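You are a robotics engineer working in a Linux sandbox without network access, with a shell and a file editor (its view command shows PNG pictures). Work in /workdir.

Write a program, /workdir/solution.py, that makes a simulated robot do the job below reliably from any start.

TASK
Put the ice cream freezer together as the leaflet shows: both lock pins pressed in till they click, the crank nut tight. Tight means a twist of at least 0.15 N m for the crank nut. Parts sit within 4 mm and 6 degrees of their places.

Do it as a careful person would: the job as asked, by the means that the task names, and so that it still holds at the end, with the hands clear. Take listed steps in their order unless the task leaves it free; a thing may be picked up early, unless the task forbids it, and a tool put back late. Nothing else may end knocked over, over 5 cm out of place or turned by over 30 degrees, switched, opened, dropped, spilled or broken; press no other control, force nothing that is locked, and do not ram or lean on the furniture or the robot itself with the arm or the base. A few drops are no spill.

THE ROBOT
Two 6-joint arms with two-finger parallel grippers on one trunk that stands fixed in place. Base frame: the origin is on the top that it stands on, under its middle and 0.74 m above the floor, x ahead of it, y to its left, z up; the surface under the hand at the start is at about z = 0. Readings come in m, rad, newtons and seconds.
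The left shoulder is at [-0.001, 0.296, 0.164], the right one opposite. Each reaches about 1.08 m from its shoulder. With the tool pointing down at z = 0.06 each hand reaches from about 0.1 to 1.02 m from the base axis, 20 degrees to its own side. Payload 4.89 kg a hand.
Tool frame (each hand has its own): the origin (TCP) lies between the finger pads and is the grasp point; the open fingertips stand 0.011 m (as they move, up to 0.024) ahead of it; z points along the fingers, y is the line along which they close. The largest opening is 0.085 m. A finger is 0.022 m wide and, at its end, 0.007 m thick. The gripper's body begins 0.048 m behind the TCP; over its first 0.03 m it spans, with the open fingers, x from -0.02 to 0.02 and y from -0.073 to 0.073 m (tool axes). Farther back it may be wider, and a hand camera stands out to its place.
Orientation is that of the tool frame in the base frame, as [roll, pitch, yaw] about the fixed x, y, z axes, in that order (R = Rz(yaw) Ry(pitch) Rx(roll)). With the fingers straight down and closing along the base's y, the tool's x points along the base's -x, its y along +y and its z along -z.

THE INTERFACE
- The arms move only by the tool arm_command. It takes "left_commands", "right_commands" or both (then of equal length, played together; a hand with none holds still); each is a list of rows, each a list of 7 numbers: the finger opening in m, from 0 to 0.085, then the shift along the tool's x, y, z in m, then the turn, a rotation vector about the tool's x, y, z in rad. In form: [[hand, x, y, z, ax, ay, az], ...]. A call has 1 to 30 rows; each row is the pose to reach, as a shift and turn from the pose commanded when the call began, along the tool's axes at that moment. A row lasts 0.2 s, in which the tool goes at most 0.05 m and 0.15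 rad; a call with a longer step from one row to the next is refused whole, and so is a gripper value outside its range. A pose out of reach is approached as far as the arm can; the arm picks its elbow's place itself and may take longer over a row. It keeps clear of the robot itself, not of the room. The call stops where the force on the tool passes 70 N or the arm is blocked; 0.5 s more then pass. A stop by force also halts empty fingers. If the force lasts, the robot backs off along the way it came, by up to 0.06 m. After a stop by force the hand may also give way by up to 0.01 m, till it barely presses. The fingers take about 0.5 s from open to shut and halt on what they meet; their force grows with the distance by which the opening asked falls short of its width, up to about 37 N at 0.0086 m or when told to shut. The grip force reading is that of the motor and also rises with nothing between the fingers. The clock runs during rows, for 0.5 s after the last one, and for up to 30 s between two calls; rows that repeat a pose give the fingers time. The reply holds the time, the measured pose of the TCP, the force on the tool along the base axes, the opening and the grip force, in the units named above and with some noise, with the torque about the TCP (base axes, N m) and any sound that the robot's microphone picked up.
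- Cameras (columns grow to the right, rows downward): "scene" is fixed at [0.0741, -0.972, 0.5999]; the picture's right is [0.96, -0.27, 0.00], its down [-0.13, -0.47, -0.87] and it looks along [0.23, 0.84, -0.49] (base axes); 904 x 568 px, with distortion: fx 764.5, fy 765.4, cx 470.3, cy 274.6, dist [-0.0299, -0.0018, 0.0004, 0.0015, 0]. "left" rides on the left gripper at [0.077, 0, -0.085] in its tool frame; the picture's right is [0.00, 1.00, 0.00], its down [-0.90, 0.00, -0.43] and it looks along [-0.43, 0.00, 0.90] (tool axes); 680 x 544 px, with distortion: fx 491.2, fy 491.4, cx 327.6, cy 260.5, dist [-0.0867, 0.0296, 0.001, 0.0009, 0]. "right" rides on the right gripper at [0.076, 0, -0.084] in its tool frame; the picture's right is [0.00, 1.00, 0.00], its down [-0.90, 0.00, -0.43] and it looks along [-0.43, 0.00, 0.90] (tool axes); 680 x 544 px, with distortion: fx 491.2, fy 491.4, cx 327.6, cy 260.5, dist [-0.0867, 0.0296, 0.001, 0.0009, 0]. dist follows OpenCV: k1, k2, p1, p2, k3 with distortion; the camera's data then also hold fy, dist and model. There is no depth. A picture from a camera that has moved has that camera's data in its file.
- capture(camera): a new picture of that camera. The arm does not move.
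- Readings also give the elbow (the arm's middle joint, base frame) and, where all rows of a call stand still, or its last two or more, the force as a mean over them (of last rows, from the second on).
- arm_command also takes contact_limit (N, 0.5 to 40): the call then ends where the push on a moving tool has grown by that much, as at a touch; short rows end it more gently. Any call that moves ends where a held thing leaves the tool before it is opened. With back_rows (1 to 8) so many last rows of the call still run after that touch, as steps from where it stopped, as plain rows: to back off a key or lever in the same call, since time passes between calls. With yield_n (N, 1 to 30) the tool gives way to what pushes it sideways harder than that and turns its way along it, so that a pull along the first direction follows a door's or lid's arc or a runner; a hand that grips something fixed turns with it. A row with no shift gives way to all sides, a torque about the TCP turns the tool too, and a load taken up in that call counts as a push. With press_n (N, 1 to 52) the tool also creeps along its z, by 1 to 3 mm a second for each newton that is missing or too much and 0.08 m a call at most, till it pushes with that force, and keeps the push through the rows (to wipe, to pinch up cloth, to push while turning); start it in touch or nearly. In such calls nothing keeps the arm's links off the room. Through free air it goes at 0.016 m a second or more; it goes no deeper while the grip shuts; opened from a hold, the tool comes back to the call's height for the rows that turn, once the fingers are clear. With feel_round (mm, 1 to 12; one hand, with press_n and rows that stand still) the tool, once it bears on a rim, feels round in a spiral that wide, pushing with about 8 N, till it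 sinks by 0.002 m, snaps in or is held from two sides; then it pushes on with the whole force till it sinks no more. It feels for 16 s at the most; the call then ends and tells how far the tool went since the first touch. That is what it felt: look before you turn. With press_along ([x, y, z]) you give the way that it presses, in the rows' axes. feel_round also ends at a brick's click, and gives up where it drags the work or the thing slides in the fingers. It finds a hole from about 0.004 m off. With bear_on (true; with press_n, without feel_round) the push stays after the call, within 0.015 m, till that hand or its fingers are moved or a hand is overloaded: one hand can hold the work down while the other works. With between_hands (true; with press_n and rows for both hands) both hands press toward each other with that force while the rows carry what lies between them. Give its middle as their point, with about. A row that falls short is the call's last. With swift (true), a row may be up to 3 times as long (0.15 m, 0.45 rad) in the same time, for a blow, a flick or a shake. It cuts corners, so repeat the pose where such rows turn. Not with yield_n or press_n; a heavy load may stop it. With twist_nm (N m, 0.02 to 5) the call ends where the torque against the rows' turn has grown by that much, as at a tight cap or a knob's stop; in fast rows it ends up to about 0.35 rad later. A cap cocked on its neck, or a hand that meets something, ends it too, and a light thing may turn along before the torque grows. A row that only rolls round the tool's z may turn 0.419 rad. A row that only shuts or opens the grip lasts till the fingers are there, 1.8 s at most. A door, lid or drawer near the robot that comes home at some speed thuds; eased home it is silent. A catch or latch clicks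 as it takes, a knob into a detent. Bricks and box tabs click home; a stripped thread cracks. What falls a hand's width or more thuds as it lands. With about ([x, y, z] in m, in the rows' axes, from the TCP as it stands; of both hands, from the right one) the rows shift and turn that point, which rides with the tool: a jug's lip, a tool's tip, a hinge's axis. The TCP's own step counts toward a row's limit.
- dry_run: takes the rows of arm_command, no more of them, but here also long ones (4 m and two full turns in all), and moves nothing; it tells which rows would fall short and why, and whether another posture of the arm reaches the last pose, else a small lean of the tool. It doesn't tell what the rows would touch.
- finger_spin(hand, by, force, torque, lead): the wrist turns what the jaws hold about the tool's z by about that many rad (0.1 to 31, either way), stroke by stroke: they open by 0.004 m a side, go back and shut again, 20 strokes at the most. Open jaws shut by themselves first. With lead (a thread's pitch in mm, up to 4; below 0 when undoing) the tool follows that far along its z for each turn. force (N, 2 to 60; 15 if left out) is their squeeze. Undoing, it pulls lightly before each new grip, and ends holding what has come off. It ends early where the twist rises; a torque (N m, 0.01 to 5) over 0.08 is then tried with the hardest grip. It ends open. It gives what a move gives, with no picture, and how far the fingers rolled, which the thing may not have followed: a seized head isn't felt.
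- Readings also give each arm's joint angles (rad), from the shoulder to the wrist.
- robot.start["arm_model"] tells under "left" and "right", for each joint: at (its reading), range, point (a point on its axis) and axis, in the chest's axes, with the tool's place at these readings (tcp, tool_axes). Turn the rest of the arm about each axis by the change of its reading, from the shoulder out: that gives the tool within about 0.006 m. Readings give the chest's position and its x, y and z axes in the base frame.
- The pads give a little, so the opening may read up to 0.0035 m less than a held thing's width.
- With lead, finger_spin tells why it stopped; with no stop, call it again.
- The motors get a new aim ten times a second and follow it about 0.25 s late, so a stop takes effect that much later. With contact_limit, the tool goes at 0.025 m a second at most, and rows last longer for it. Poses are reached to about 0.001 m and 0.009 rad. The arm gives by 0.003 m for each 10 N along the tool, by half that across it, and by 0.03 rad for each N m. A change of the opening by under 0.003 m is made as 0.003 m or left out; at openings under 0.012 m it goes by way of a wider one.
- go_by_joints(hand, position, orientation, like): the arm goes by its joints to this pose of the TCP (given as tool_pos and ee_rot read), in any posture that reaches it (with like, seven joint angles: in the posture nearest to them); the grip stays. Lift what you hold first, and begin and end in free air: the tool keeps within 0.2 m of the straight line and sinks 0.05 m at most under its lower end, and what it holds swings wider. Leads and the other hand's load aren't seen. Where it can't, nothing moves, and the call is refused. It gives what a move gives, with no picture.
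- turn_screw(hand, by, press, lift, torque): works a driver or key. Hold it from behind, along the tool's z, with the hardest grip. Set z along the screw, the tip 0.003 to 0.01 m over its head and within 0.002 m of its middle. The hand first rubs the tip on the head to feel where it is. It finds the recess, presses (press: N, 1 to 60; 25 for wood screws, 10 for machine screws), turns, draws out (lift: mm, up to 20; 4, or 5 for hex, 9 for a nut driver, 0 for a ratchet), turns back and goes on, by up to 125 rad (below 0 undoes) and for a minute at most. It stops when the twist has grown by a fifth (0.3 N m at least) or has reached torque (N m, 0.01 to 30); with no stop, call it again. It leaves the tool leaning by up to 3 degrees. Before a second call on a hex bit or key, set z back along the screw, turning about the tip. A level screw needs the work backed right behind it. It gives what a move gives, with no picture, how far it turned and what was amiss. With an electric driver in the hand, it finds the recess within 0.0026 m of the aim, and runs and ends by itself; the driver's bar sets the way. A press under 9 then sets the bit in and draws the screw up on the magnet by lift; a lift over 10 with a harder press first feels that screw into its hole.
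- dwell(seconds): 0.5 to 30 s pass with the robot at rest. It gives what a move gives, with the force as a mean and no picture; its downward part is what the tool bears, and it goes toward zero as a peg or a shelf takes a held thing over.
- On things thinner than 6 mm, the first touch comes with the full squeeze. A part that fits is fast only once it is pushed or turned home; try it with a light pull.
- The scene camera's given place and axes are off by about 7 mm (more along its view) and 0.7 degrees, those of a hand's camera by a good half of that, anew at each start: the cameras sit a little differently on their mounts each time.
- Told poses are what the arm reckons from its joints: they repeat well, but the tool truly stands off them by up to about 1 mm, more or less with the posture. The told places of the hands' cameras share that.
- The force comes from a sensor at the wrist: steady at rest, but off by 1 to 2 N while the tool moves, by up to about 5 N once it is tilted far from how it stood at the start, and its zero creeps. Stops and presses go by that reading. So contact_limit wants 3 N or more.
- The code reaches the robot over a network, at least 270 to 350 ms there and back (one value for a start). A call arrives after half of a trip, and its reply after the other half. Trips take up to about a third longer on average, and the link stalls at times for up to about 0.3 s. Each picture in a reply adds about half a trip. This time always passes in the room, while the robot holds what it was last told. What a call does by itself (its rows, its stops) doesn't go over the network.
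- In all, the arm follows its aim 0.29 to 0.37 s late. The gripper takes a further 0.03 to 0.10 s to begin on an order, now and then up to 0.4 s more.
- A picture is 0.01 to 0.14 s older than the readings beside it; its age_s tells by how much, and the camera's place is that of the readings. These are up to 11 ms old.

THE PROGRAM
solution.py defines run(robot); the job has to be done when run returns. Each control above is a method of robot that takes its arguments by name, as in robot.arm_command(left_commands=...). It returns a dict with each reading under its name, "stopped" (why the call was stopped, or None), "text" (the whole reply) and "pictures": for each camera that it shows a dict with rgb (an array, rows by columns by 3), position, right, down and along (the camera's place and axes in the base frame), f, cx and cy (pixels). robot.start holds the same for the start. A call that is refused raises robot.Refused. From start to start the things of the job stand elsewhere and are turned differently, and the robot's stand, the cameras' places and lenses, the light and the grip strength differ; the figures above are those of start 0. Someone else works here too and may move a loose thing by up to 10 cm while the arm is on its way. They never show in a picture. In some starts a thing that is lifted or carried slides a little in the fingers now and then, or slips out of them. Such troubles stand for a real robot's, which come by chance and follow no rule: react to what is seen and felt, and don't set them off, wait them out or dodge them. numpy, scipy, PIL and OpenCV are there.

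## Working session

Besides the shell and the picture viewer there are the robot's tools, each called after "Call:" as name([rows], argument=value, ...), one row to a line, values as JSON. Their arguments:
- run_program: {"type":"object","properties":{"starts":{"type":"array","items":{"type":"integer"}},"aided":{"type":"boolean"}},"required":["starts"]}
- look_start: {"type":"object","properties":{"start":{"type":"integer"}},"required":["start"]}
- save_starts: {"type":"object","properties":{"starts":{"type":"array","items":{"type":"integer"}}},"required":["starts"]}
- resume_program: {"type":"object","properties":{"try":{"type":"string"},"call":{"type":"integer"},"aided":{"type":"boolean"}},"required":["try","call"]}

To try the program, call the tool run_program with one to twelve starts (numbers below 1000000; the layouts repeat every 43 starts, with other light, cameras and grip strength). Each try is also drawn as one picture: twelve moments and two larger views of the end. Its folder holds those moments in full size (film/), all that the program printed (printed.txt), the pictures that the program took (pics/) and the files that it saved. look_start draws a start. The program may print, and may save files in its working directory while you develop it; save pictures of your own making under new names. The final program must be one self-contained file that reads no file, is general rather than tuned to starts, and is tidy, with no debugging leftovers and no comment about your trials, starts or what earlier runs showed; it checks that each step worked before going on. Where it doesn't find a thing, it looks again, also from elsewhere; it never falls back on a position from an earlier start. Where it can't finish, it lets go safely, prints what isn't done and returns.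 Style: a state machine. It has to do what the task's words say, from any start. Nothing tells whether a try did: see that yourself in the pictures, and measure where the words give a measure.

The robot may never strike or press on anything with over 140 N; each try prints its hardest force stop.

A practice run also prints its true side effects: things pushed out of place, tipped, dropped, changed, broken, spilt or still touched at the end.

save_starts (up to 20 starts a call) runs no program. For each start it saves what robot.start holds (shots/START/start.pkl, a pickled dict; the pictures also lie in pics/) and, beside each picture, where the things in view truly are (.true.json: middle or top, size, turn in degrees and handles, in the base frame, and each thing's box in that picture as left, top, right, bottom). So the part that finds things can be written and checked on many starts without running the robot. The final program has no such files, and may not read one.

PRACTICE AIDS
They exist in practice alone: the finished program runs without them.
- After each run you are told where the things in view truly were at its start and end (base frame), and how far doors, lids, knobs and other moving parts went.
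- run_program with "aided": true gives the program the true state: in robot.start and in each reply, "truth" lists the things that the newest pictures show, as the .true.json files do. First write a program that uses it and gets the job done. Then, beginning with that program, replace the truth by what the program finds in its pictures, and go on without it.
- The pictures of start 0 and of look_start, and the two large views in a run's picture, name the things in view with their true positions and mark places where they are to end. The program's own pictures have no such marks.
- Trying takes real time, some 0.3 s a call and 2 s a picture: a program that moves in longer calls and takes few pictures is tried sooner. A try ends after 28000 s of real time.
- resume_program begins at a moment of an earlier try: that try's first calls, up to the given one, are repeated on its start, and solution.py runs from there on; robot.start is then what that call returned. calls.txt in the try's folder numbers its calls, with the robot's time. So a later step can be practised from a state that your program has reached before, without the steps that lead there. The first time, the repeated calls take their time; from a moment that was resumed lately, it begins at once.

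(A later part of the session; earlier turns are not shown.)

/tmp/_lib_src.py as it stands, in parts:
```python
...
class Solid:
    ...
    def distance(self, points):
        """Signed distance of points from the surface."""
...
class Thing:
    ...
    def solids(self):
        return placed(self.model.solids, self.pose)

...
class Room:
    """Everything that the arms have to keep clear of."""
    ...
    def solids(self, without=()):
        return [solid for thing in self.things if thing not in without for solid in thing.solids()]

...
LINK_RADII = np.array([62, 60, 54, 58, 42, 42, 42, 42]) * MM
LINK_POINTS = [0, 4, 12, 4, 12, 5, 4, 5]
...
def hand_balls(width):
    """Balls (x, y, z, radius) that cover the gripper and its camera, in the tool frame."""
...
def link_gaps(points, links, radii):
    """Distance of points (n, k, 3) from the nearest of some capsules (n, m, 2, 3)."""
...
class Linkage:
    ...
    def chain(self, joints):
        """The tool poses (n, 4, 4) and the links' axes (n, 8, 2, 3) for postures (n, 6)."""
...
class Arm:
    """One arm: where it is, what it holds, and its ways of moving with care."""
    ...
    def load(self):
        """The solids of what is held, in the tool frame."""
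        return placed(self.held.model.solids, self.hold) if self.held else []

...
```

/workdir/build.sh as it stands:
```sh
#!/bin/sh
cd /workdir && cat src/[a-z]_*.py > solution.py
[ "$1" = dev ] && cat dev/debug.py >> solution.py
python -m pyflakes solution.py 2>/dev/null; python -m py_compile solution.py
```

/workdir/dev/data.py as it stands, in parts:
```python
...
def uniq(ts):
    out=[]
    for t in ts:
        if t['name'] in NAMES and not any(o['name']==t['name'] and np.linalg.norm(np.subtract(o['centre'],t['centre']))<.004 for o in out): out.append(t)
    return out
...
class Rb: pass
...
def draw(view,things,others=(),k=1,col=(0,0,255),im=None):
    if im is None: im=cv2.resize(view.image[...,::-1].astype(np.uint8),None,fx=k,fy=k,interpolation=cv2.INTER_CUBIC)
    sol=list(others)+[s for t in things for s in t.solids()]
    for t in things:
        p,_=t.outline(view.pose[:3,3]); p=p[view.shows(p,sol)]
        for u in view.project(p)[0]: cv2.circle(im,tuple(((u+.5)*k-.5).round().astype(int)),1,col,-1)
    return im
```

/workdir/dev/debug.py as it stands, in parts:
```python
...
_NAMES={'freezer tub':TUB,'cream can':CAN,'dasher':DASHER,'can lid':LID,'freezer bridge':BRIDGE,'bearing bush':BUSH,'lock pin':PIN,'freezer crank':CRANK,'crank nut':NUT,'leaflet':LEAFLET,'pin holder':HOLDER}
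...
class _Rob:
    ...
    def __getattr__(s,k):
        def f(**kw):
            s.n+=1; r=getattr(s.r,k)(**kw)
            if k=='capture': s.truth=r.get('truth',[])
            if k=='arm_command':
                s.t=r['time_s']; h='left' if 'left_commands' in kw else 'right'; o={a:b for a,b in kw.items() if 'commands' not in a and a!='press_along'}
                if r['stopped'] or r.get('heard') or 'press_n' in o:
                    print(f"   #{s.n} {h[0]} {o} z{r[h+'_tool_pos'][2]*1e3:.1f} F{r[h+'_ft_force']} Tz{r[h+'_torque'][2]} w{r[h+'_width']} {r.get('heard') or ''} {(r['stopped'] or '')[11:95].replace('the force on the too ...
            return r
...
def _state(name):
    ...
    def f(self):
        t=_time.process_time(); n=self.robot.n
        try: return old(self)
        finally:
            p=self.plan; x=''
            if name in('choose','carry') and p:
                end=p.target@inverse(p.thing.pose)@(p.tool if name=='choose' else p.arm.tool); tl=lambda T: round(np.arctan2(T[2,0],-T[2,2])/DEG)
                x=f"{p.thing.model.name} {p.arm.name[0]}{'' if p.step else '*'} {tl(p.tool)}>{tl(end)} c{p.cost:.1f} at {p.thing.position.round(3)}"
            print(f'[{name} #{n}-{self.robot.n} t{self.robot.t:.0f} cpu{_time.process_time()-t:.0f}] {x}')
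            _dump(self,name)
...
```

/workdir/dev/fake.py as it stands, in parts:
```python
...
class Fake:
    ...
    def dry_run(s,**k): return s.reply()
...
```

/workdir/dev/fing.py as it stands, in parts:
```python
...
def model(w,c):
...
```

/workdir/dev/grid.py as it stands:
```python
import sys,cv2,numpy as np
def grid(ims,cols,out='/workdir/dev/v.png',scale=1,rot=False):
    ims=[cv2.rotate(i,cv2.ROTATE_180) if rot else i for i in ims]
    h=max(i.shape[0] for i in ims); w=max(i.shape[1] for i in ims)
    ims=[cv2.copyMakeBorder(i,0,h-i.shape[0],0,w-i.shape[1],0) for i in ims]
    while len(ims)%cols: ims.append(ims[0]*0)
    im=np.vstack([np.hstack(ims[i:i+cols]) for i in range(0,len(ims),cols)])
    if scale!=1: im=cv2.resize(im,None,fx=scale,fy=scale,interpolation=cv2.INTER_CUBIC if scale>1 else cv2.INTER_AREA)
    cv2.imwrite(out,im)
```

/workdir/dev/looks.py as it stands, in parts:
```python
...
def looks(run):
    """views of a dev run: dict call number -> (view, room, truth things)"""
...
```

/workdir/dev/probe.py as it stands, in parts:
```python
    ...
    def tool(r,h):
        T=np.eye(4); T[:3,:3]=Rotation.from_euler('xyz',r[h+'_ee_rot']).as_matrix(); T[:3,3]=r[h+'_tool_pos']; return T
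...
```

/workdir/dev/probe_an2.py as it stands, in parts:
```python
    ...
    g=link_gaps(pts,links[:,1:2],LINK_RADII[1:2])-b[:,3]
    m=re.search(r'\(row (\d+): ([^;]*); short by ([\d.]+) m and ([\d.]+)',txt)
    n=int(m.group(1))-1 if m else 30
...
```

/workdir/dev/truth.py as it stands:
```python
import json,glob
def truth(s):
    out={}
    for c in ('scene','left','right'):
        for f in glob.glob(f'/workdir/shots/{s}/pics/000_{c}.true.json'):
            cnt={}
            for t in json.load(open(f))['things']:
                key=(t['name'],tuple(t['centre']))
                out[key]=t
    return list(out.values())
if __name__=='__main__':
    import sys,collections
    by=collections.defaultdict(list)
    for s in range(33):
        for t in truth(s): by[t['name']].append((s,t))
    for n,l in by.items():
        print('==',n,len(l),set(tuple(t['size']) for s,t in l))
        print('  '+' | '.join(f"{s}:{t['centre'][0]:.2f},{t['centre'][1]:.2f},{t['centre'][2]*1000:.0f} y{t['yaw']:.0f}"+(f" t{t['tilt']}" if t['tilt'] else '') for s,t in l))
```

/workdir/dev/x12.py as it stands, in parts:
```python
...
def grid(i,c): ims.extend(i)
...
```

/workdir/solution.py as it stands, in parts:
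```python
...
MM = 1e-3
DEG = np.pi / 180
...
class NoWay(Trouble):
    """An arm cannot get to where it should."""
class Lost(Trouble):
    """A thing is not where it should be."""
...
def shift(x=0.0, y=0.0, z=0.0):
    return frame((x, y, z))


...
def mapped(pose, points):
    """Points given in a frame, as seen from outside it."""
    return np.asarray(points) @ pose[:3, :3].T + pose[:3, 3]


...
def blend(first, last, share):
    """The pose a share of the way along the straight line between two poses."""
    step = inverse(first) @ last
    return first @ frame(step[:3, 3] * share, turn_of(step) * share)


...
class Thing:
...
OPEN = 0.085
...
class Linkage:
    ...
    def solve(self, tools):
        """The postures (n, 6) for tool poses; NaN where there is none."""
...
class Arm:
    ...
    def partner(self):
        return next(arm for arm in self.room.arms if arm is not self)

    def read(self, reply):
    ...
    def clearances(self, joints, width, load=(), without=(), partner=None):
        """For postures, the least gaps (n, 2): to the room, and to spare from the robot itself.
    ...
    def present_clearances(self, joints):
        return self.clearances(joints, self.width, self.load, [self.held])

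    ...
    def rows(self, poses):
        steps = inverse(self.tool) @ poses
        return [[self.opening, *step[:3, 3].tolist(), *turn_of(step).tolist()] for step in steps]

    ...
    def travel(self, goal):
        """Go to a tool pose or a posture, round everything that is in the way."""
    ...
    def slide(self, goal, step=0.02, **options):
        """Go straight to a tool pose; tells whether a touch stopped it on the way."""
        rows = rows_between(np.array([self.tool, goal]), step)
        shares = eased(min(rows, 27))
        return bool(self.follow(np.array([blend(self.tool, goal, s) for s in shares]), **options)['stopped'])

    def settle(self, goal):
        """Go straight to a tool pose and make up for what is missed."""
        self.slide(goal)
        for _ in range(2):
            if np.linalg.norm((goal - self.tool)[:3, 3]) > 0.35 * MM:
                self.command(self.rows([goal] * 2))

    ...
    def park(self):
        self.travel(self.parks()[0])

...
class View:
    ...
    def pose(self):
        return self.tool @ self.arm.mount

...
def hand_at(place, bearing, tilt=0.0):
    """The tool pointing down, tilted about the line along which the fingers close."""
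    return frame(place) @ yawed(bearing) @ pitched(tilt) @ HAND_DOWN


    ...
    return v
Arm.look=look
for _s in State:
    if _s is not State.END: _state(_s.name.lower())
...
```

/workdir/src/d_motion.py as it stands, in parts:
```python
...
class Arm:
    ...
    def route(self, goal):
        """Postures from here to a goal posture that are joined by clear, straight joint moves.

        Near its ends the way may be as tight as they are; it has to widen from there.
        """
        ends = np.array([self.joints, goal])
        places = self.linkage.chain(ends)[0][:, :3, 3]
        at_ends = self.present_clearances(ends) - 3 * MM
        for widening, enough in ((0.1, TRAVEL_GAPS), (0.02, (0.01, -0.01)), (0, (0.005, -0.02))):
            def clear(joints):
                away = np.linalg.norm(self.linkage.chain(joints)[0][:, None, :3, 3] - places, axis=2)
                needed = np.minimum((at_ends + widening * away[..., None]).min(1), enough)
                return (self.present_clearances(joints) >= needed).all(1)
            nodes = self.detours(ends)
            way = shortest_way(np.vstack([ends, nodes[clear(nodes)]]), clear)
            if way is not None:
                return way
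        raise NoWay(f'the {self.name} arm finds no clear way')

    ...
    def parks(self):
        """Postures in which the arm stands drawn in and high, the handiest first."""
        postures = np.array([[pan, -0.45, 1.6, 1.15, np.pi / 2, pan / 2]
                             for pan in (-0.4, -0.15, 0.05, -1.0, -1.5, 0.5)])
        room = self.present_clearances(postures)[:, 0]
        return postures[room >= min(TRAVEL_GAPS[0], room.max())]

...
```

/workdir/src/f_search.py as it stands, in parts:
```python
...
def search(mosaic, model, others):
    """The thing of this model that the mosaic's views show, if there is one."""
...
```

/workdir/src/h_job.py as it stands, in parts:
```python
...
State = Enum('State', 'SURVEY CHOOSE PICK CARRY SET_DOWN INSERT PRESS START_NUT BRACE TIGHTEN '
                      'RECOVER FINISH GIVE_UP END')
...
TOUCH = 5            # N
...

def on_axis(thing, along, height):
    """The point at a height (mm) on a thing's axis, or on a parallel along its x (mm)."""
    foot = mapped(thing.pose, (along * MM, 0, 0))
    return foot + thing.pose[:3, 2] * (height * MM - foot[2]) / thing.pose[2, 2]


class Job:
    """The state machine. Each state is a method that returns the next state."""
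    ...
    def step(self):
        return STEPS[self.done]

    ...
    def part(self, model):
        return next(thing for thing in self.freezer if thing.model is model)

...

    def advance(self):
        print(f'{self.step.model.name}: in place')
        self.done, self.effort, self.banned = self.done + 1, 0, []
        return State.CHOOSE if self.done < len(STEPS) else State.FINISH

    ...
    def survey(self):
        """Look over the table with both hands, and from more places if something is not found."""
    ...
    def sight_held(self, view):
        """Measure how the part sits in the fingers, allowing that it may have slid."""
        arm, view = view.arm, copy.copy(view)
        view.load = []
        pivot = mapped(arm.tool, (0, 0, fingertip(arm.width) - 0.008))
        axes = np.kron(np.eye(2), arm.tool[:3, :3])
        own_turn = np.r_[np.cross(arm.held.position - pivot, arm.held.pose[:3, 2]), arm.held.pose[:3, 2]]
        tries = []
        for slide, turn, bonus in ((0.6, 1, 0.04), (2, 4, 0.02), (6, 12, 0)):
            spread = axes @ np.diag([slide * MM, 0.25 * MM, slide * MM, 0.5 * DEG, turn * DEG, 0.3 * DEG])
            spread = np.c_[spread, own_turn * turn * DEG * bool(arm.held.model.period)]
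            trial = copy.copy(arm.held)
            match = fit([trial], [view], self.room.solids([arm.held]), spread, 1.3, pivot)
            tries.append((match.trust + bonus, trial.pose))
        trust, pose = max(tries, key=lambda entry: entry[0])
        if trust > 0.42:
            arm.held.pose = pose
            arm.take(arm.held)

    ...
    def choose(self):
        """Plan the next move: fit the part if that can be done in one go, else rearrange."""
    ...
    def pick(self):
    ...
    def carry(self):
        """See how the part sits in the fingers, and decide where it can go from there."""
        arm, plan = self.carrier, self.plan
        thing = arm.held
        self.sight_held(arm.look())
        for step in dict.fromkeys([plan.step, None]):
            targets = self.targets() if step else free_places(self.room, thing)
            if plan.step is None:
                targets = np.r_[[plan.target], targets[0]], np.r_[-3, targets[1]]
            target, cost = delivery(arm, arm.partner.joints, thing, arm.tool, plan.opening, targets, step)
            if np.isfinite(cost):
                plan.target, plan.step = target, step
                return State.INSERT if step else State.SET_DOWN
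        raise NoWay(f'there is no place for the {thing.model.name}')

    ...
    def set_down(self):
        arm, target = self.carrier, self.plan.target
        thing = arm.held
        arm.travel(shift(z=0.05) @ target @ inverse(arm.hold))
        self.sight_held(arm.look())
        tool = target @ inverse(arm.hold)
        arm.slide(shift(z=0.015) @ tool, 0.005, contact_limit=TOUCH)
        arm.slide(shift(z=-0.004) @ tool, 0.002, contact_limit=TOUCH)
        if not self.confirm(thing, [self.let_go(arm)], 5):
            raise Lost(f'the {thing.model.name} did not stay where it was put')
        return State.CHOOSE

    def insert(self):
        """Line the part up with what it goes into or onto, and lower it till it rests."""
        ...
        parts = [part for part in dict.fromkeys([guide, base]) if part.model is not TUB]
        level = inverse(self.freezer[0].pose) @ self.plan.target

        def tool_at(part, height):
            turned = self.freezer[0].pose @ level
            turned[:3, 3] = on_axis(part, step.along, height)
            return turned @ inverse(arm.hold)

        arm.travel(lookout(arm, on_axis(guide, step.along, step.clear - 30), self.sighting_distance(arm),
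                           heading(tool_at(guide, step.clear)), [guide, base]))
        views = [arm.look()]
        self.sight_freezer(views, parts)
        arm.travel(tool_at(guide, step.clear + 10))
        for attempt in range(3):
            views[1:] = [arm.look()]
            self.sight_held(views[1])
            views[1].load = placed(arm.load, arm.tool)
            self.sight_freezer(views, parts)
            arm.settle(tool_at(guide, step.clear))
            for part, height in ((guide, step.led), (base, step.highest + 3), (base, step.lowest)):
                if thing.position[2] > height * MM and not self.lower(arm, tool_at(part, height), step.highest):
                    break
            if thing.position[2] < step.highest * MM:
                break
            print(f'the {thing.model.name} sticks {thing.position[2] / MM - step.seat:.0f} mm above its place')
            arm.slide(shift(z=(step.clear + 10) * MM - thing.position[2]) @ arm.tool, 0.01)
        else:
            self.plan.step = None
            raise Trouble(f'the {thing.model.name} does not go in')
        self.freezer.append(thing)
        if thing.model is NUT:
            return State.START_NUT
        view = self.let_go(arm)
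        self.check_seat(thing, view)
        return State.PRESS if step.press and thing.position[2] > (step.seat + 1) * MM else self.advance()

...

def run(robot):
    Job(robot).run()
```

View /workdir/runs/028_start68/film.png

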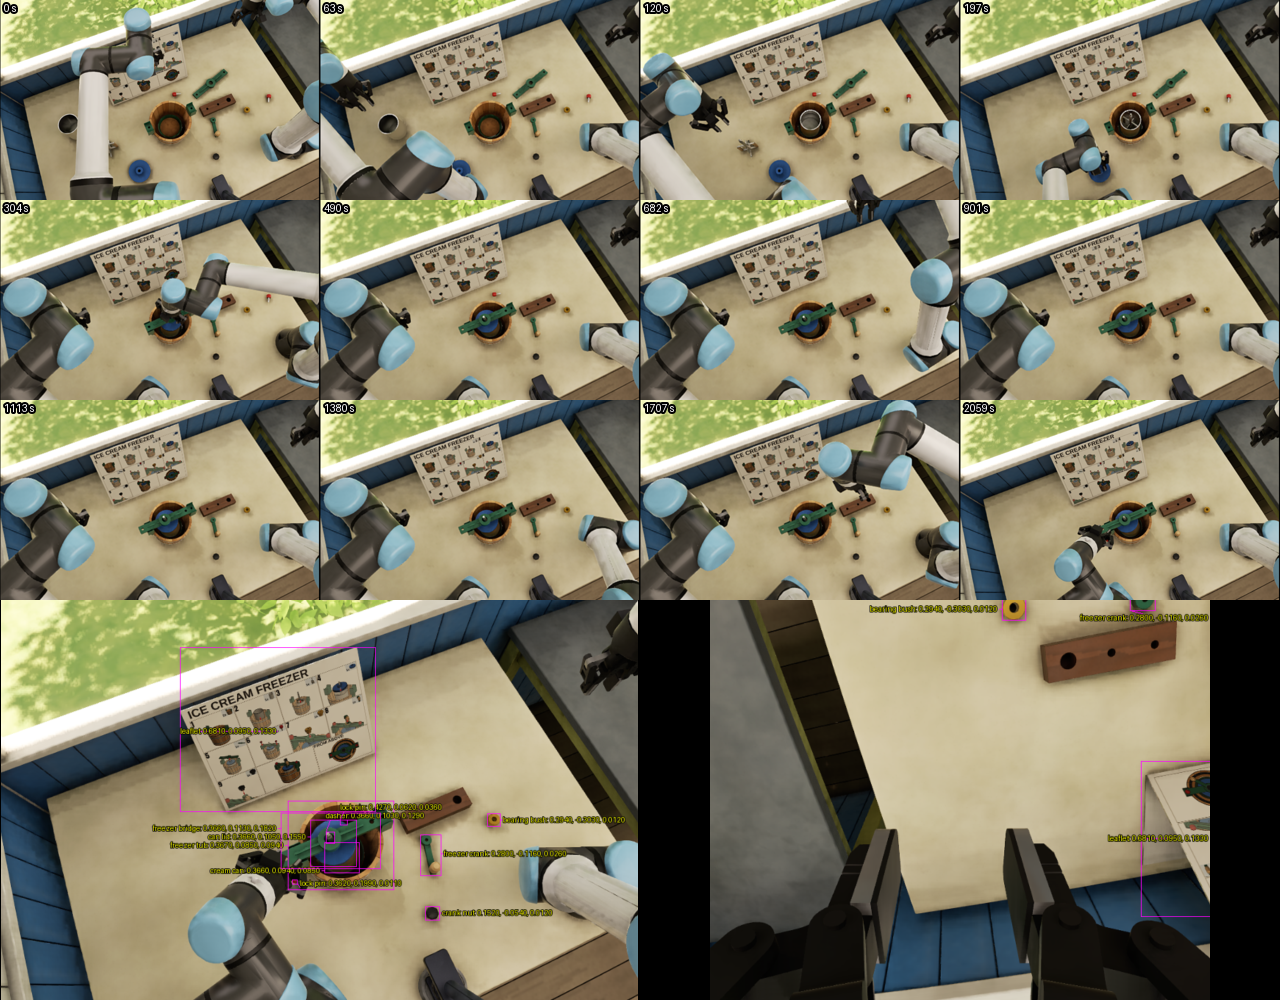

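```bash
cd /workdir && export OMP_NUM_THREADS=1 && sed -n 226,242p runs/028_start68/calls.txt; cat > dev/x17.py <<'E'
import sys; sys.path.insert(0,'/workdir/dev')
from looks import *
run=sys.argv[1]; ns=[int(a) for a in sys.argv[2:]]
V=looks(run); L={l['n']:l for l in pickle.load(open(glob.glob(f'/workdir/runs/{run}*')[0]+'/looks.pkl','rb'))[1]}
ims=[]
for n in ns:
    v=V[n]; print(n,v.arm.name,v.tool[:3,3].round(4).tolist(),'z',v.tool[:3,2],'y',v.tool[:3,1]); 
    for t in uniq(L[n]['truth']): print('    ',t['name'],t['centre'],t['yaw'],t['tilt'])
    v.load=[]; ims.append(draw(v,v.room.things))
grid(ims,2)
E
python dev/x17.py 028_start68 227 239
```

```text
226 352.6 s arm_command
227 353.0 s capture
228 353.7 s dry_run
229 355.3 s arm_command
230 356.7 s arm_command
231 358.0 s arm_command
232 358.4 s dry_run
233 361.5 s arm_command
234 361.9 s dry_run
235 366.2 s arm_command
236 368.2 s arm_command
237 368.6 s dry_run
238 370.5 s arm_command
239 370.8 s capture
240 371.4 s dry_run
241 376.2 s arm_command
242 376.6 s dry_run
227 right [0.3663, -0.0286, 0.2592] z [ 0.15  0.47 -0.87] y [-0.95  0.31 -0.  ]
     freezer tub [0.367, 0.086, 0.094] -88.0 0
     cream can [0.366, 0.085, 0.08] 98.0 0
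     dasher [0.367, 0.085, 0.124] -148.0 0
     can lid [0.367, 0.085, 0.15] 52.0 0
     freezer bridge [0.367, 0.085, 0.185] 92.0 0
     bearing bush [0.294, -0.303, 0.012] -10.0 0
     freezer crank [0.28, -0.116, 0.026] 165.0 0
     lock pin [0.513, -0.016, 0.011] -106.0 90
     lock pin [0.371, -0.015, 0.233] -108.0 0
     crank nut [0.152, -0.054, 0.012] -142.0 0
     pin holder [0.375, -0.18, 0.015] -90.0 0
     leaflet [0.681, 0.095, 0.133] -90.0 0
239 right [0.3555, 0.0213, 0.2705] z [ 0.15  0.47 -0.87] y [-0.95  0.31 -0.  ]
     freezer tub [0.367, 0.085, 0.094] -88.0 0
     cream can [0.366, 0.094, 0.086] 97.0 8
     dasher [0.366, 0.102, 0.129] -150.0 8
     can lid [0.366, 0.105, 0.155] 51.0 8
     freezer bridge [0.366, 0.113, 0.182] 91.0 3
     bearing bush [0.294, -0.303, 0.012] -10.0 0
     freezer crank [0.28, -0.116, 0.026] 165.0 0
     lock pin [0.513, -0.016, 0.011] -106.0 90
     lock pin [0.427, 0.062, 0.036] 108.0 37
     crank nut [0.152, -0.054, 0.012] -142.0 0
     pin holder [0.375, -0.18, 0.015] -90.0 0
     leaflet [0.681, 0.095, 0.133] -90.0 0
```

View /workdir/dev/v.png

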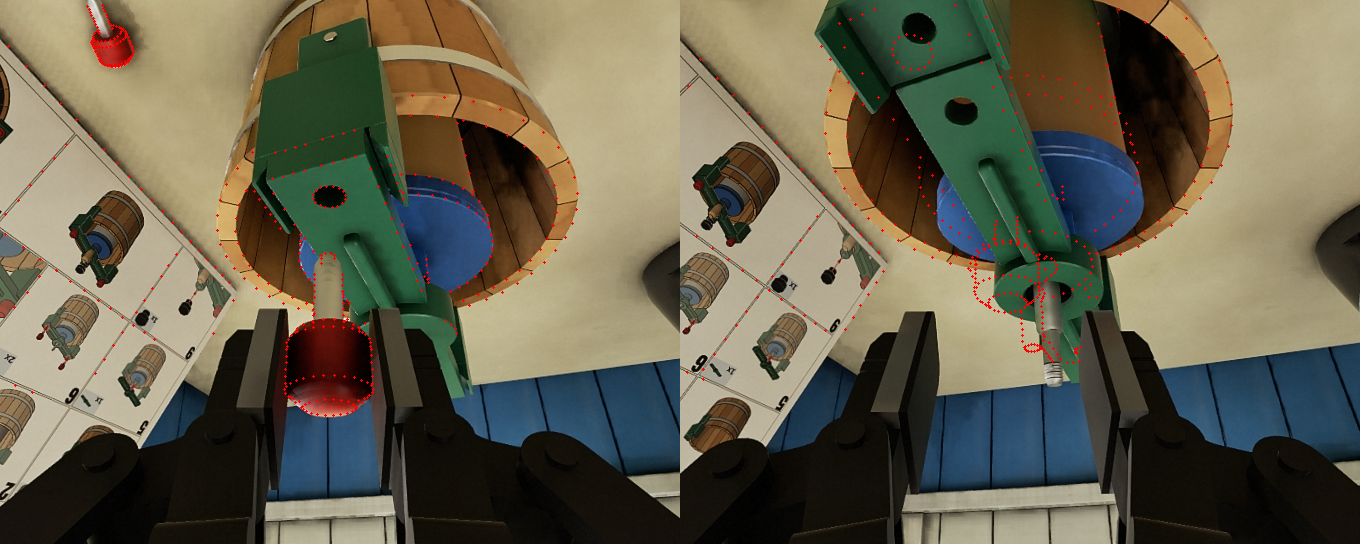

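```bash
cd /workdir && python - <<'E'
s=open('src/h_job.py').read()
s=s.replace('''def on_axis(thing, along, height):
    """The point at a height (mm) on a thing's axis, or on a parallel along its x (mm)."""
    foot = mapped(thing.pose, (along * MM, 0, 0))
    return foot + thing.pose[:3, 2] * (height * MM - foot[2]) / thing.pose[2, 2]


''','')
s=s.replace('''    def advance(self):''','''    def on_axis(self, part, height):
        """The point at a height (mm) on the line along which the present step's part meets another."""
        side = np.sign(part.pose[:3, 0] @ self.freezer[0].pose[:3, 0])
        foot = mapped(part.pose, (side * self.step.along * MM, 0, 0))
        return foot + part.pose[:3, 2] * (height * MM - foot[2]) / part.pose[2, 2]

    def advance(self):''')
s=s.replace("on_axis(part, step.along, height)","self.on_axis(part, height)").replace("on_axis(guide, step.along, step.clear - 30)","self.on_axis(guide, step.clear - 30)")
s=s.replace('''            arm.settle(tool_at(guide, step.clear))
''','''            if np.linalg.norm(self.on_axis(guide, step.led) - self.on_axis(base, step.led)) > 5 * MM:
                raise Lost(f'the {guide.model.name} is not in line with the {base.model.name}')
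            arm.settle(tool_at(guide, step.clear))
''')
s=s.replace("((0.6, 1, 0.04), (2, 4, 0.02), (6, 12, 0))","((0.6, 1, 0.07), (2, 4, 0.035), (6, 12, 0))")
s=s.replace('''            if plan.step is None:
                targets''','''            if plan.step is None and plan.target is not None:
                targets''')
s=s.replace('''            self.plan.step = None
            raise Trouble''','''            self.plan.step = self.plan.target = None
            raise Trouble''')
s=s.replace('''            self.plan.step = None
            self.carry()''','''            self.plan.step = self.plan.target = None
            self.carry()''')
s=s.replace('''        arm.slide(shift(z=0.015) @ tool, 0.005, contact_limit=TOUCH)
        arm.slide(shift(z=-0.004) @ tool, 0.002, contact_limit=TOUCH)
''','''        if arm.slide(shift(z=0.012) @ tool, 0.005, contact_limit=TOUCH):
            self.plan.target = None
            raise Lost(f'something lies where the {thing.model.name} was to be put')
        arm.slide(shift(z=-0.004) @ tool, 0.002, contact_limit=TOUCH)
''')
open('src/h_job.py','w').write(s)

s=open('dev/debug.py').read()
s=s.replace('''            if k=='capture':''','''            if k=='dry_run' and 'every row is in reach' not in r['text']: print(f'   #{s.n} dry',r['text'][:420].replace('\\n',' '))
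            if k=='capture':''')
s=s.replace('''        t=_time.process_time(); n=self.robot.n
''','''        t=_time.process_time(); n=self.robot.n
        if name=='choose': _save(self)
''')
s=s.replace('''def run(robot):
    Job(_Rob(robot)).run()''','''_STATES={}
def _save(j):
    R=j.room
    _STATES[j.robot.n]=dict(start={k:v for k,v in j.robot.start.items() if k not in('pictures','truth')},done=j.done,walls=(R.left_wall,R.front_wall),
        things=[(t.model.name,t.pose.copy()) for t in R.things],freezer=[R.things.index(t) for t in j.freezer],arms=[(a.mount,a.opening) for a in j.arms])
    _pickle.dump(_STATES,open('states.pkl','wb'))
_RESUME=None
def run(robot):
    rob=_Rob(robot)
    if _RESUME is None: return Job(rob).run()
    n,S=_pickle.loads(bytes.fromhex(_RESUME)); rob.n=n
    rob.start={**S['start'],**rob.dwell(seconds=.5)}; rob.start['pictures']={h:rob.capture(camera=h)['pictures'][h] for h in('left','right')}
    j=Job(rob); R=j.room; M={m.name:m for m in _NAMES.values()}; j.uncalibrated={}; j.done=S['done']; R.left_wall,R.front_wall=S['walls']; R.unseen=[]
    R.things=[Thing(M[a],b) for a,b in S['things']]; j.freezer=[R.things[i] for i in S['freezer']]
    for a,(m,o) in zip(j.arms,S['arms']): a.mount,a.opening=m,o
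    first=[True]; old=j.survey
    j.survey=lambda: State.CHOOSE if first and first.pop() else old()
    j.run()''')
open('dev/debug.py','w').write(s)
open('dev/resume.py','w').write('''"""python dev/resume.py RUN [CALL]: list the moments, or make solution.py go on from one"""
import sys,glob,pickle,os
d=glob.glob(f'/workdir/runs/{sys.argv[1]}*')[0]; S=pickle.load(open(d+'/states.pkl','rb'))
if len(sys.argv)<3: print({n:s['done'] for n,s in S.items()})
else:
    n=int(sys.argv[2]); os.system('/workdir/build.sh dev')
    open('/workdir/solution.py','a').write(f'_RESUME={pickle.dumps((n,S[n])).hex()!r}\\n'); print(os.path.basename(d),n)
''')
E
cat > /tmp/tail.py <<'E'

def run(robot):
    j=Job(_Rob(robot)); j.survey(); j.done=8; j.choose()
    try: j.pick()
    except Trouble as t: print(t)
    p=j.plan; print(p.arm.joints, p.arm.partner.joints, p.arm.linkage.solve(p.tool), p.arm.present_clearances(p.arm.linkage.solve(p.tool)))
E
./build.sh dev; cat /tmp/tail.py >> solution.py
```

```text
(no output)
```

Call:
run_program(starts=[3], aided=true)

```text
start 3: the program ran to its end; ended at 77 s after 42 calls; force stops 0; side effects: none; picture: runs/029_start3/film.png
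truly, at the start (base frame, m): freezer tub middle [0.216, -0.026, 0.094], turned -88.0 degrees; cream can middle [0.436, 0.019, 0.064], turned 29.0 degrees; dasher middle [0.428, 0.288, 0.104], turned 166.0 degrees; can lid middle [0.273, 0.285, 0.015], turned 102.0 degrees; freezer bridge middle [0.551, -0.339, 0.009], turned -148.0 degrees; bearing bush middle [0.49, -0.334, 0.012], turned 40.0 degrees; freezer crank middle [0.179, -0.244, 0.026], turned -1.0 degrees; lock pin middle [0.362, -0.492, 0.011], turned -40.0 degrees; lock pin middle [0.377, -0.092, 0.011], turned 147.0 degrees; crank nut middle [0.234, -0.421, 0.012], turned -42.0 degrees; leaflet middle [0.668, 0.033, 0.133], turned -89.0 degrees; pin holder middle [0.375, -0.28, 0.015], turned -90.0 degrees
truly, at the end (base frame, m): freezer tub middle [0.216, -0.026, 0.094], turned -88.0 degrees; cream can middle [0.436, 0.019, 0.064], turned 29.0 degrees; dasher middle [0.428, 0.288, 0.104], turned 166.0 degrees; can lid middle [0.273, 0.285, 0.015], turned 102.0 degrees; freezer bridge middle [0.551, -0.339, 0.009], turned -148.0 degrees; bearing bush middle [0.49, -0.334, 0.012], turned 40.0 degrees; freezer crank middle [0.179, -0.244, 0.026], turned -1.0 degrees; lock pin middle [0.362, -0.492, 0.011], turned -40.0 degrees; lock pin middle [0.377, -0.092, 0.011], turned 147.0 degrees; crank nut middle [0.234, -0.421, 0.012], turned -42.0 degrees; pin holder middle [0.375, -0.28, 0.015], turned -90.0 degrees
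[survey #0-26 t42 cpu12] 
[choose #26-26 t42 cpu0] crank nut l 0>0 c1.3 at [ 0.234 -0.421 -0.   ]
   #33 confirm  nut:(0.5,-0.9,-1.1) t0.0/0 0.81/99
   #37 confirm  nut:(0.1,-0.5,-0.6) t0.0/0 0.87/95
   #42 dry left hand would fall short: row 13, 14, 15 (row 13: the arm would meet the other arm; short by 0.003 m and 0.0 rad; no clear posture reaches the last pose from here; it does with the tool turned by [-0.192, 0.175, 0.0] rad about the base axes)
[pick #26-42 t77 cpu1] 
the left arm would fall short
[ 1.211  1.016  0.693  1.705  1.576 -1.073] [-0.393 -0.449  1.595  1.148  1.578 -0.188] [[ 1.21052929  1.05746858  0.77824274  1.83571132  1.57079633 -1.06547653]] [[0.0074935  0.00452576]]
```

```bash
cd /workdir && cat > /tmp/tail.py <<'E'

def run(robot):
    import re
    j=Job(robot); j.survey(); rng=np.random.default_rng(1); out=[]
    for arm in j.arms:
        side=arm.linkage.side
        for a in j.arms: a.park()
        arm.travel(hand_at((.42,.12*side,.36),0))
        for pan in (-.4,-1.0,-1.5):
            arm.partner.travel(np.array([pan,-.45,1.6,1.15,np.pi/2,pan/2]))
            n=0
            while n<70:
                own=n%3==0
                p=(rng.uniform(.05,.3),rng.uniform(.05,.55)*side,rng.uniform(.01,.25)) if own else (rng.uniform(.05,.45),rng.uniform(-.6,-.05)*side,rng.uniform(.01,.3))
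                goal=hand_at(p,rng.uniform(-2.6,2.6),rng.choice([0,0,0,-30,30,60,-45,15])*DEG)
                poses=np.array([blend(arm.tool,goal,s) for s in np.r_[np.linspace(.1,.5,5),np.linspace(.52,1,25)]]); q=arm.linkage.solve(poses)
                ok=~np.isnan(q).any(1)
                if not ok[:12].all(): continue
                k=30 if ok.all() else ok.argmin(); poses,q=poses[:k],q[:k]
                if np.abs(np.diff(np.vstack([arm.joints,q]),axis=0)).max()>.9: continue
                if arm.clearances(q,.04)[:,1].min()>.02: continue
                arm.opening=.04; n+=1
                out.append((arm.name,q,arm.partner.joints,arm.partner.tool,robot.dry_run(**{arm.name+'_commands':arm.rows(poses)})['text'])); arm.opening=OPEN
    _pickle.dump(({k:v for k,v in robot.start.items() if k!='pictures'},out),open('dry.pkl','wb'))
E
./build.sh dev; sed -i 's/^for _s in State:/for _s in []:/; s/^Arm.look=look//' solution.py; cat /tmp/tail.py >> solution.py
```

```text
(no output)
```

Call:
run_program(starts=[3], aided=true)

```text
start 3: the program crashed; ended at 206 s after 394 calls; force stops 1, the hardest at 80 N; side effects: none; picture: runs/030_start3/film.png
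truly, at the start (base frame, m): freezer tub middle [0.216, -0.026, 0.094], turned -88.0 degrees; cream can middle [0.436, 0.019, 0.064], turned 29.0 degrees; dasher middle [0.428, 0.288, 0.104], turned 166.0 degrees; can lid middle [0.273, 0.285, 0.015], turned 102.0 degrees; freezer bridge middle [0.551, -0.339, 0.009], turned -148.0 degrees; bearing bush middle [0.49, -0.334, 0.012], turned 40.0 degrees; freezer crank middle [0.179, -0.244, 0.026], turned -1.0 degrees; lock pin middle [0.362, -0.492, 0.011], turned -40.0 degrees; lock pin middle [0.377, -0.092, 0.011], turned 147.0 degrees; crank nut middle [0.234, -0.421, 0.012], turned -42.0 degrees; leaflet middle [0.668, 0.033, 0.133], turned -89.0 degrees; pin holder middle [0.375, -0.28, 0.015], turned -90.0 degrees
truly, at the end (base frame, m): freezer tub middle [0.216, -0.026, 0.094], turned -88.0 degrees; cream can middle [0.436, 0.019, 0.064], turned 29.0 degrees; dasher middle [0.428, 0.288, 0.104], turned 166.0 degrees; can lid middle [0.273, 0.285, 0.015], turned 102.0 degrees; freezer bridge middle [0.551, -0.339, 0.009], turned -148.0 degrees; bearing bush middle [0.49, -0.334, 0.012], turned 40.0 degrees; freezer crank middle [0.179, -0.244, 0.026], turned -1.0 degrees; lock pin middle [0.362, -0.492, 0.011], turned -40.0 degrees; lock pin middle [0.377, -0.092, 0.011], turned 147.0 degrees; crank nut middle [0.234, -0.421, 0.012], turned -42.0 degrees; pin holder middle [0.375, -0.28, 0.015], turned -90.0 degrees; leaflet middle [0.668, 0.033, 0.133], turned -89.0 degrees
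Traceback (most recent call last):
  File "solution.py", line 1996, in run
    arm.partner.travel(np.array([pan,-.45,1.6,1.15,np.pi/2,pan/2]))
    ~~~~~~~~~~~~~~~~~~^^^^^^^^^^^^^^^^^^^^^^^^^^^^^^^^^^^^^^^^^^^^^
  File "solution.py", line 781, in travel
    self.follow(self.linkage.chain(postures)[0])
    ~~~~~~~~~~~^^^^^^^^^^^^^^^^^^^^^^^^^^^^^^^^^
  File "solution.py", line 766, in follow
    raise Trouble(f'the {self.name} arm was stopped: {reply["stopped"]}')
<run_path>.Trouble: the left arm was stopped: stopped in row 6 (left hand): the force on the tool passed its limit at 80 N (the readings are from after the stop); the commanded pose is now the measured one
```

```bash
cd /workdir && python - <<'E'
s=open('src/d_motion.py').read()
s=s.replace('''        at_ends = self.present_clearances(ends) - 3 * MM
''','''        at_ends = self.present_clearances(ends) - 3 * MM
        if at_ends[1, 0] < -4 * MM:
            raise NoWay(f'the {self.name} arm has no room at its goal')
''')
open('src/d_motion.py','w').write(s)
s=open('/tmp/tail.py').read()
s=s.replace("for pan in (-.4,-1.0,-1.5):","for park in [p for p in arm.partner.parks() if p[0] in (-.4,-1.0,0.05)]:").replace("np.array([pan,-.45,1.6,1.15,np.pi/2,pan/2])","park").replace("    _pickle.dump","            _pickle.dump")
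open('/tmp/tail.py','w').write(s)
E
./build.sh dev; sed -i 's/^for _s in State:/for _s in []:/; s/^Arm.look=look//' solution.py; cat /tmp/tail.py >> solution.py; tail -5 solution.py | cut -c1-100
```

```text
                if np.abs(np.diff(np.vstack([arm.joints,q]),axis=0)).max()>.9: continue
                if arm.clearances(q,.04)[:,1].min()>.02: continue
                arm.opening=.04; n+=1
                out.append((arm.name,q,arm.partner.joints,arm.partner.tool,robot.dry_run(**{arm.name
            _pickle.dump(({k:v for k,v in robot.start.items() if k!='pictures'},out),open('dry.pkl',
```

Call:
run_program(starts=[3], aided=true)

```text
start 3: the program ran to its end; ended at 230 s after 464 calls; force stops 0; side effects: none; picture: runs/031_start3/film.png
truly, at the start (base frame, m): freezer tub middle [0.216, -0.026, 0.094], turned -88.0 degrees; cream can middle [0.436, 0.019, 0.064], turned 29.0 degrees; dasher middle [0.428, 0.288, 0.104], turned 166.0 degrees; can lid middle [0.273, 0.285, 0.015], turned 102.0 degrees; freezer bridge middle [0.551, -0.339, 0.009], turned -148.0 degrees; bearing bush middle [0.49, -0.334, 0.012], turned 40.0 degrees; freezer crank middle [0.179, -0.244, 0.026], turned -1.0 degrees; lock pin middle [0.362, -0.492, 0.011], turned -40.0 degrees; lock pin middle [0.377, -0.092, 0.011], turned 147.0 degrees; crank nut middle [0.234, -0.421, 0.012], turned -42.0 degrees; leaflet middle [0.668, 0.033, 0.133], turned -89.0 degrees; pin holder middle [0.375, -0.28, 0.015], turned -90.0 degrees
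truly, at the end (base frame, m): freezer tub middle [0.216, -0.026, 0.094], turned -88.0 degrees; cream can middle [0.436, 0.019, 0.064], turned 29.0 degrees; dasher middle [0.428, 0.288, 0.104], turned 166.0 degrees; can lid middle [0.273, 0.285, 0.015], turned 102.0 degrees; freezer bridge middle [0.551, -0.339, 0.009], turned -148.0 degrees; bearing bush middle [0.49, -0.334, 0.012], turned 40.0 degrees; freezer crank middle [0.179, -0.244, 0.026], turned -1.0 degrees; lock pin middle [0.362, -0.492, 0.011], turned -40.0 degrees; lock pin middle [0.377, -0.092, 0.011], turned 147.0 degrees; crank nut middle [0.234, -0.421, 0.012], turned -42.0 degrees; pin holder middle [0.375, -0.28, 0.015], turned -90.0 degrees; leaflet middle [0.668, 0.033, 0.133], turned -89.0 degrees
```

```bash
cd /workdir && export OMP_NUM_THREADS=1 && cat > dev/x18.py <<'E'
import sys,re,collections; sys.path.insert(0,'/workdir/dev')
from data import *
st,out=pickle.load(open('/workdir/runs/031_start3/dry.pkl','rb')); rb=Rb(); rb.start=st; room=Room(); A={h:Arm(rb,h,room) for h in('left','right')}
def detail(arm,q,pq):
    tools,links=arm.linkage.chain(q); balls=hand_balls(.04); hand=balls[:,:3]@tools[0,:3,:3].T+tools[0,:3,3]
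    spine=np.concatenate([np.linspace(links[0,l,0],links[0,l,1],c) for l,c in enumerate(LINK_POINTS)])
    pts=np.vstack([hand,spine]); rad=np.r_[balls[:,3],np.repeat(LINK_RADII,LINK_POINTS)]; lab=['cam' if b[0]>.045 else 'hand' if b[2]<-.045 else 'fing' for b in balls]+[f'L{l}' for l,c in enumerate(LINK_POINTS) for _ in range(c)]
    R={}
    for name,S in (('other',arm.partner.solids(pq)),('pole',Room.POLE)):
        D=np.array([s.distance(pts)-rad for s in S]); i,k=np.unravel_index(D.argmin(),D.shape); R[name]=(D.min()*1e3,f'{lab[k]}-{i}')
    D=np.array([link_gaps(hand[None],links[:,l:l+1],LINK_RADII[l:l+1])[0]-balls[:,3] for l in range(5)]); i,k=np.unravel_index(D.argmin(),D.shape); R['own']=(D.min()*1e3,f'{lab[k]}-{i}')
    return R
res=collections.defaultdict(list); free=collections.defaultdict(list)
for h,q,pq,pt,text in out:
    m=re.search(r'\(row (\d+): ([^;]*);',text); k=int(m[1])-1 if m else len(q)
    if m:
        R=detail(A[h],q[k],pq); n=min(R,key=lambda n:R[n][0]); res[m[2],n,R[n][1]].append(round(R[n][0]))
    if k:
        R=detail(A[h],q[k-1],pq); n=min(R,key=lambda n:R[n][0]); free[n,R[n][1]].append(round(R[n][0]))
for k in sorted(res): print(k,sorted(res[k])[::-1][:14],len(res[k]))
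print('accepted (least):')
for k in sorted(free): print(k,sorted(free[k])[:8],len(free[k]))
E
python dev/x18.py
```

```text
('the arm would meet the other arm', 'other', 'L5-12') [-12] 1
('the arm would meet the other arm', 'other', 'L5-15') [13] 1
('the arm would meet the other arm', 'other', 'L5-18') [2] 1
('the arm would meet the other arm', 'other', 'L5-9') [-12] 1
('the arm would meet the other arm', 'other', 'L6-1') [6, -12] 2
('the arm would meet the other arm', 'other', 'L6-11') [-10, -11, -12] 3
('the arm would meet the other arm', 'other', 'L6-13') [-14, -21, -21] 3
('the arm would meet the other arm', 'other', 'L6-15') [-12] 1
('the arm would meet the other arm', 'other', 'L6-17') [-6, -14, -17, -20, -31, -52] 6
('the arm would meet the other arm', 'other', 'L6-2') [20, -7, -11] 3
('the arm would meet the other arm', 'other', 'L6-3') [39, 39, 35, 34, 31, 26] 6
('the arm would meet the other arm', 'other', 'L6-9') [-8, -13, -13, -14] 4
('the arm would meet the other arm', 'other', 'L7-1') [17, 4, -2] 3
('the arm would meet the other arm', 'other', 'L7-10') [10, 8] 2
('the arm would meet the other arm', 'other', 'L7-11') [-6] 1
('the arm would meet the other arm', 'other', 'L7-12') [-9, -15] 2
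('the arm would meet the other arm', 'other', 'L7-13') [-7, -12, -14, -14, -15, -18, -18, -22, -41] 9
('the arm would meet the other arm', 'other', 'L7-14') [-27] 1
('the arm would meet the other arm', 'other', 'L7-15') [-4, -5] 2
('the arm would meet the other arm', 'other', 'L7-16') [-8, -30] 2
('the arm would meet the other arm', 'other', 'L7-17') [-2, -6, -9, -9, -10, -10, -11, -12, -14, -15, -15, -18, -26, -39] 14
('the arm would meet the other arm', 'other', 'L7-18') [-17, -26, -30, -32, -33, -43] 6
('the arm would meet the other arm', 'other', 'L7-2') [41, 38, 30, -1, -7, -9, -11, -13] 8
('the arm would meet the other arm', 'other', 'L7-3') [38, 38, 36, 35, 34, 4] 6
('the arm would meet the other arm', 'other', 'L7-9') [-11, -12, -14] 3
('the arm would meet the other arm', 'other', 'cam-1') [21, 2, -2, -6, -6, -14, -15, -19, -25] 9
('the arm would meet the other arm', 'other', 'cam-2') [28, 21, 19, 19, 15, 15, 10, 10, 6, 2, 1, 0, -2, -4] 37
('the arm would meet the other arm', 'other', 'fing-1') [33, 21, 20, 18, 13, 12, 11, 10, 9, 4, 4, 4, 2, 1] 26
('the arm would meet the other arm', 'other', 'fing-2') [29, 25, 12, -1, -14, -15] 6
('the arm would meet the other arm', 'other', 'hand-1') [29, 17, 16, 15, 7, 6, 3, 3, 3, 0, -1, -4, -7, -7] 15
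('the arm would meet the other arm', 'other', 'hand-2') [31, 26, 23, 22, 21, 19, 17, 15, 14, 12, 9, 9, 7, 3] 15
('the arm would meet the other arm', 'pole', 'L6-2') [9] 1
("the arm would meet the robot's body", 'other', 'cam-0') [-9] 1
("the arm would meet the robot's body", 'own', 'cam-1') [27, 20, 13, 12, 6, 5, 5, 4, 3, 2, 1, 1, 0, 0] 20
("the arm would meet the robot's body", 'own', 'cam-4') [-7, -12, -14] 3
("the arm would meet the robot's body", 'own', 'fing-0') [29, 28, 24] 3
("the arm would meet the robot's body", 'own', 'fing-1') [35, 34, 32, 32, 30, 30, 29, 28, 27, 26, 26, 26, 25, 24] 34
("the arm would meet the robot's body", 'own', 'hand-1') [38, 36, 35, 33, 27, 26, 26, 24, 23, 22, 20, 13] 12
("the arm would meet the robot's body", 'pole', 'L3-2') [11, 9, 9, 6, 2, -1, -1, -3, -4, -5, -5, -5, -10, -10] 20
("the arm would meet the robot's body", 'pole', 'L6-2') [-5] 1
("the arm would meet the robot's body", 'pole', 'cam-1') [-5] 1
("the arm would meet the robot's body", 'pole', 'hand-1') [-18] 1
accepted (least):
('other', 'L5-1') [49] 1
('other', 'L5-10') [46, 73] 2
('other', 'L5-13') [-2] 1
('other', 'L5-14') [57] 1
('other', 'L5-16') [10] 1
('other', 'L5-18') [15] 1
('other', 'L5-2') [0, 42] 2
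('other', 'L5-9') [-6] 1
('other', 'L6-1') [-1, 16, 24, 39] 4
('other', 'L6-11') [-5, 28] 2
('other', 'L6-12') [-8, -6, -5] 3
('other', 'L6-13') [-5, -4, -4] 3
('other', 'L6-14') [91] 1
('other', 'L6-17') [-10, -10, -5, -4, 16, 34] 6
('other', 'L6-2') [-1, 28, 34, 40] 4
('other', 'L6-3') [34, 37, 41, 43, 44, 47] 6
('other', 'L6-8') [25, 34] 2
('other', 'L6-9') [-8, -7] 2
('other', 'L7-1') [7, 11, 25, 26, 27] 5
('other', 'L7-10') [6, 42, 53] 3
('other', 'L7-11') [-1, 8] 2
('other', 'L7-12') [-8, -6, 19] 3
('other', 'L7-13') [-10, -9, -8, -6, -6, -3, -2, 5] 14
('other', 'L7-14') [68, 89, 109] 3
('other', 'L7-15') [0] 1
('other', 'L7-16') [0] 1
('other', 'L7-17') [-13, -7, -7, -5, -4, -4, -3, 1] 21
('other', 'L7-18') [-20, -20, -19, -14, -12, -12, -9, 2] 15
('other', 'L7-2') [-4, -2, -1, 2, 4, 9, 19] 7
('other', 'L7-3') [9, 30, 43, 44, 44, 45, 46, 48] 10
('other', 'L7-9') [-7, -4, 60] 3
('other', 'cam-0') [-7, 24, 32, 81] 4
('other', 'cam-1') [-23, -18, -12, -9, -7, 0, 1, 6] 13
('other', 'cam-10') [29] 1
('other', 'cam-11') [13] 1
('other', 'cam-2') [-23, -22, -21, -21, -21, -18, -18, -12] 40
('other', 'fing-0') [23] 1
('other', 'fing-1') [-11, -6, -1, -1, 0, 2, 3, 3] 34
('other', 'fing-2') [-8, -6, 1, 22, 25, 28, 35] 7
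('other', 'hand-1') [-4, 1, 5, 7, 7, 8, 12, 14] 16
('other', 'hand-2') [12, 13, 16, 19, 21, 23, 23, 25] 17
('own', 'cam-1') [0, 0, 1, 2, 5, 5, 6, 8] 35
('own', 'cam-4') [-14, -11, -9, -9, -5, 7, 15, 33] 8
('own', 'fing-0') [30, 31, 34, 36, 37] 5
('own', 'fing-1') [17, 19, 19, 20, 20, 22, 23, 23] 45
('own', 'fing-2') [22] 1
('own', 'hand-0') [33] 1
('own', 'hand-1') [10, 21, 22, 26, 28, 32, 32, 34] 14
('pole', 'L2-2') [71, 81] 2
('pole', 'L3-2') [8, 9, 11, 12, 13, 14, 15, 15] 22
('pole', 'L6-2') [3, 5, 8, 19] 4
('pole', 'L7-2') [38] 1
('pole', 'cam-1') [-1, 2, 20, 28, 32] 5
('pole', 'cam-2') [3, 27, 28, 31] 4
('pole', 'fing-1') [-10, 0, 17, 31] 4
('pole', 'hand-1') [-10, 5, 17, 21] 4
```

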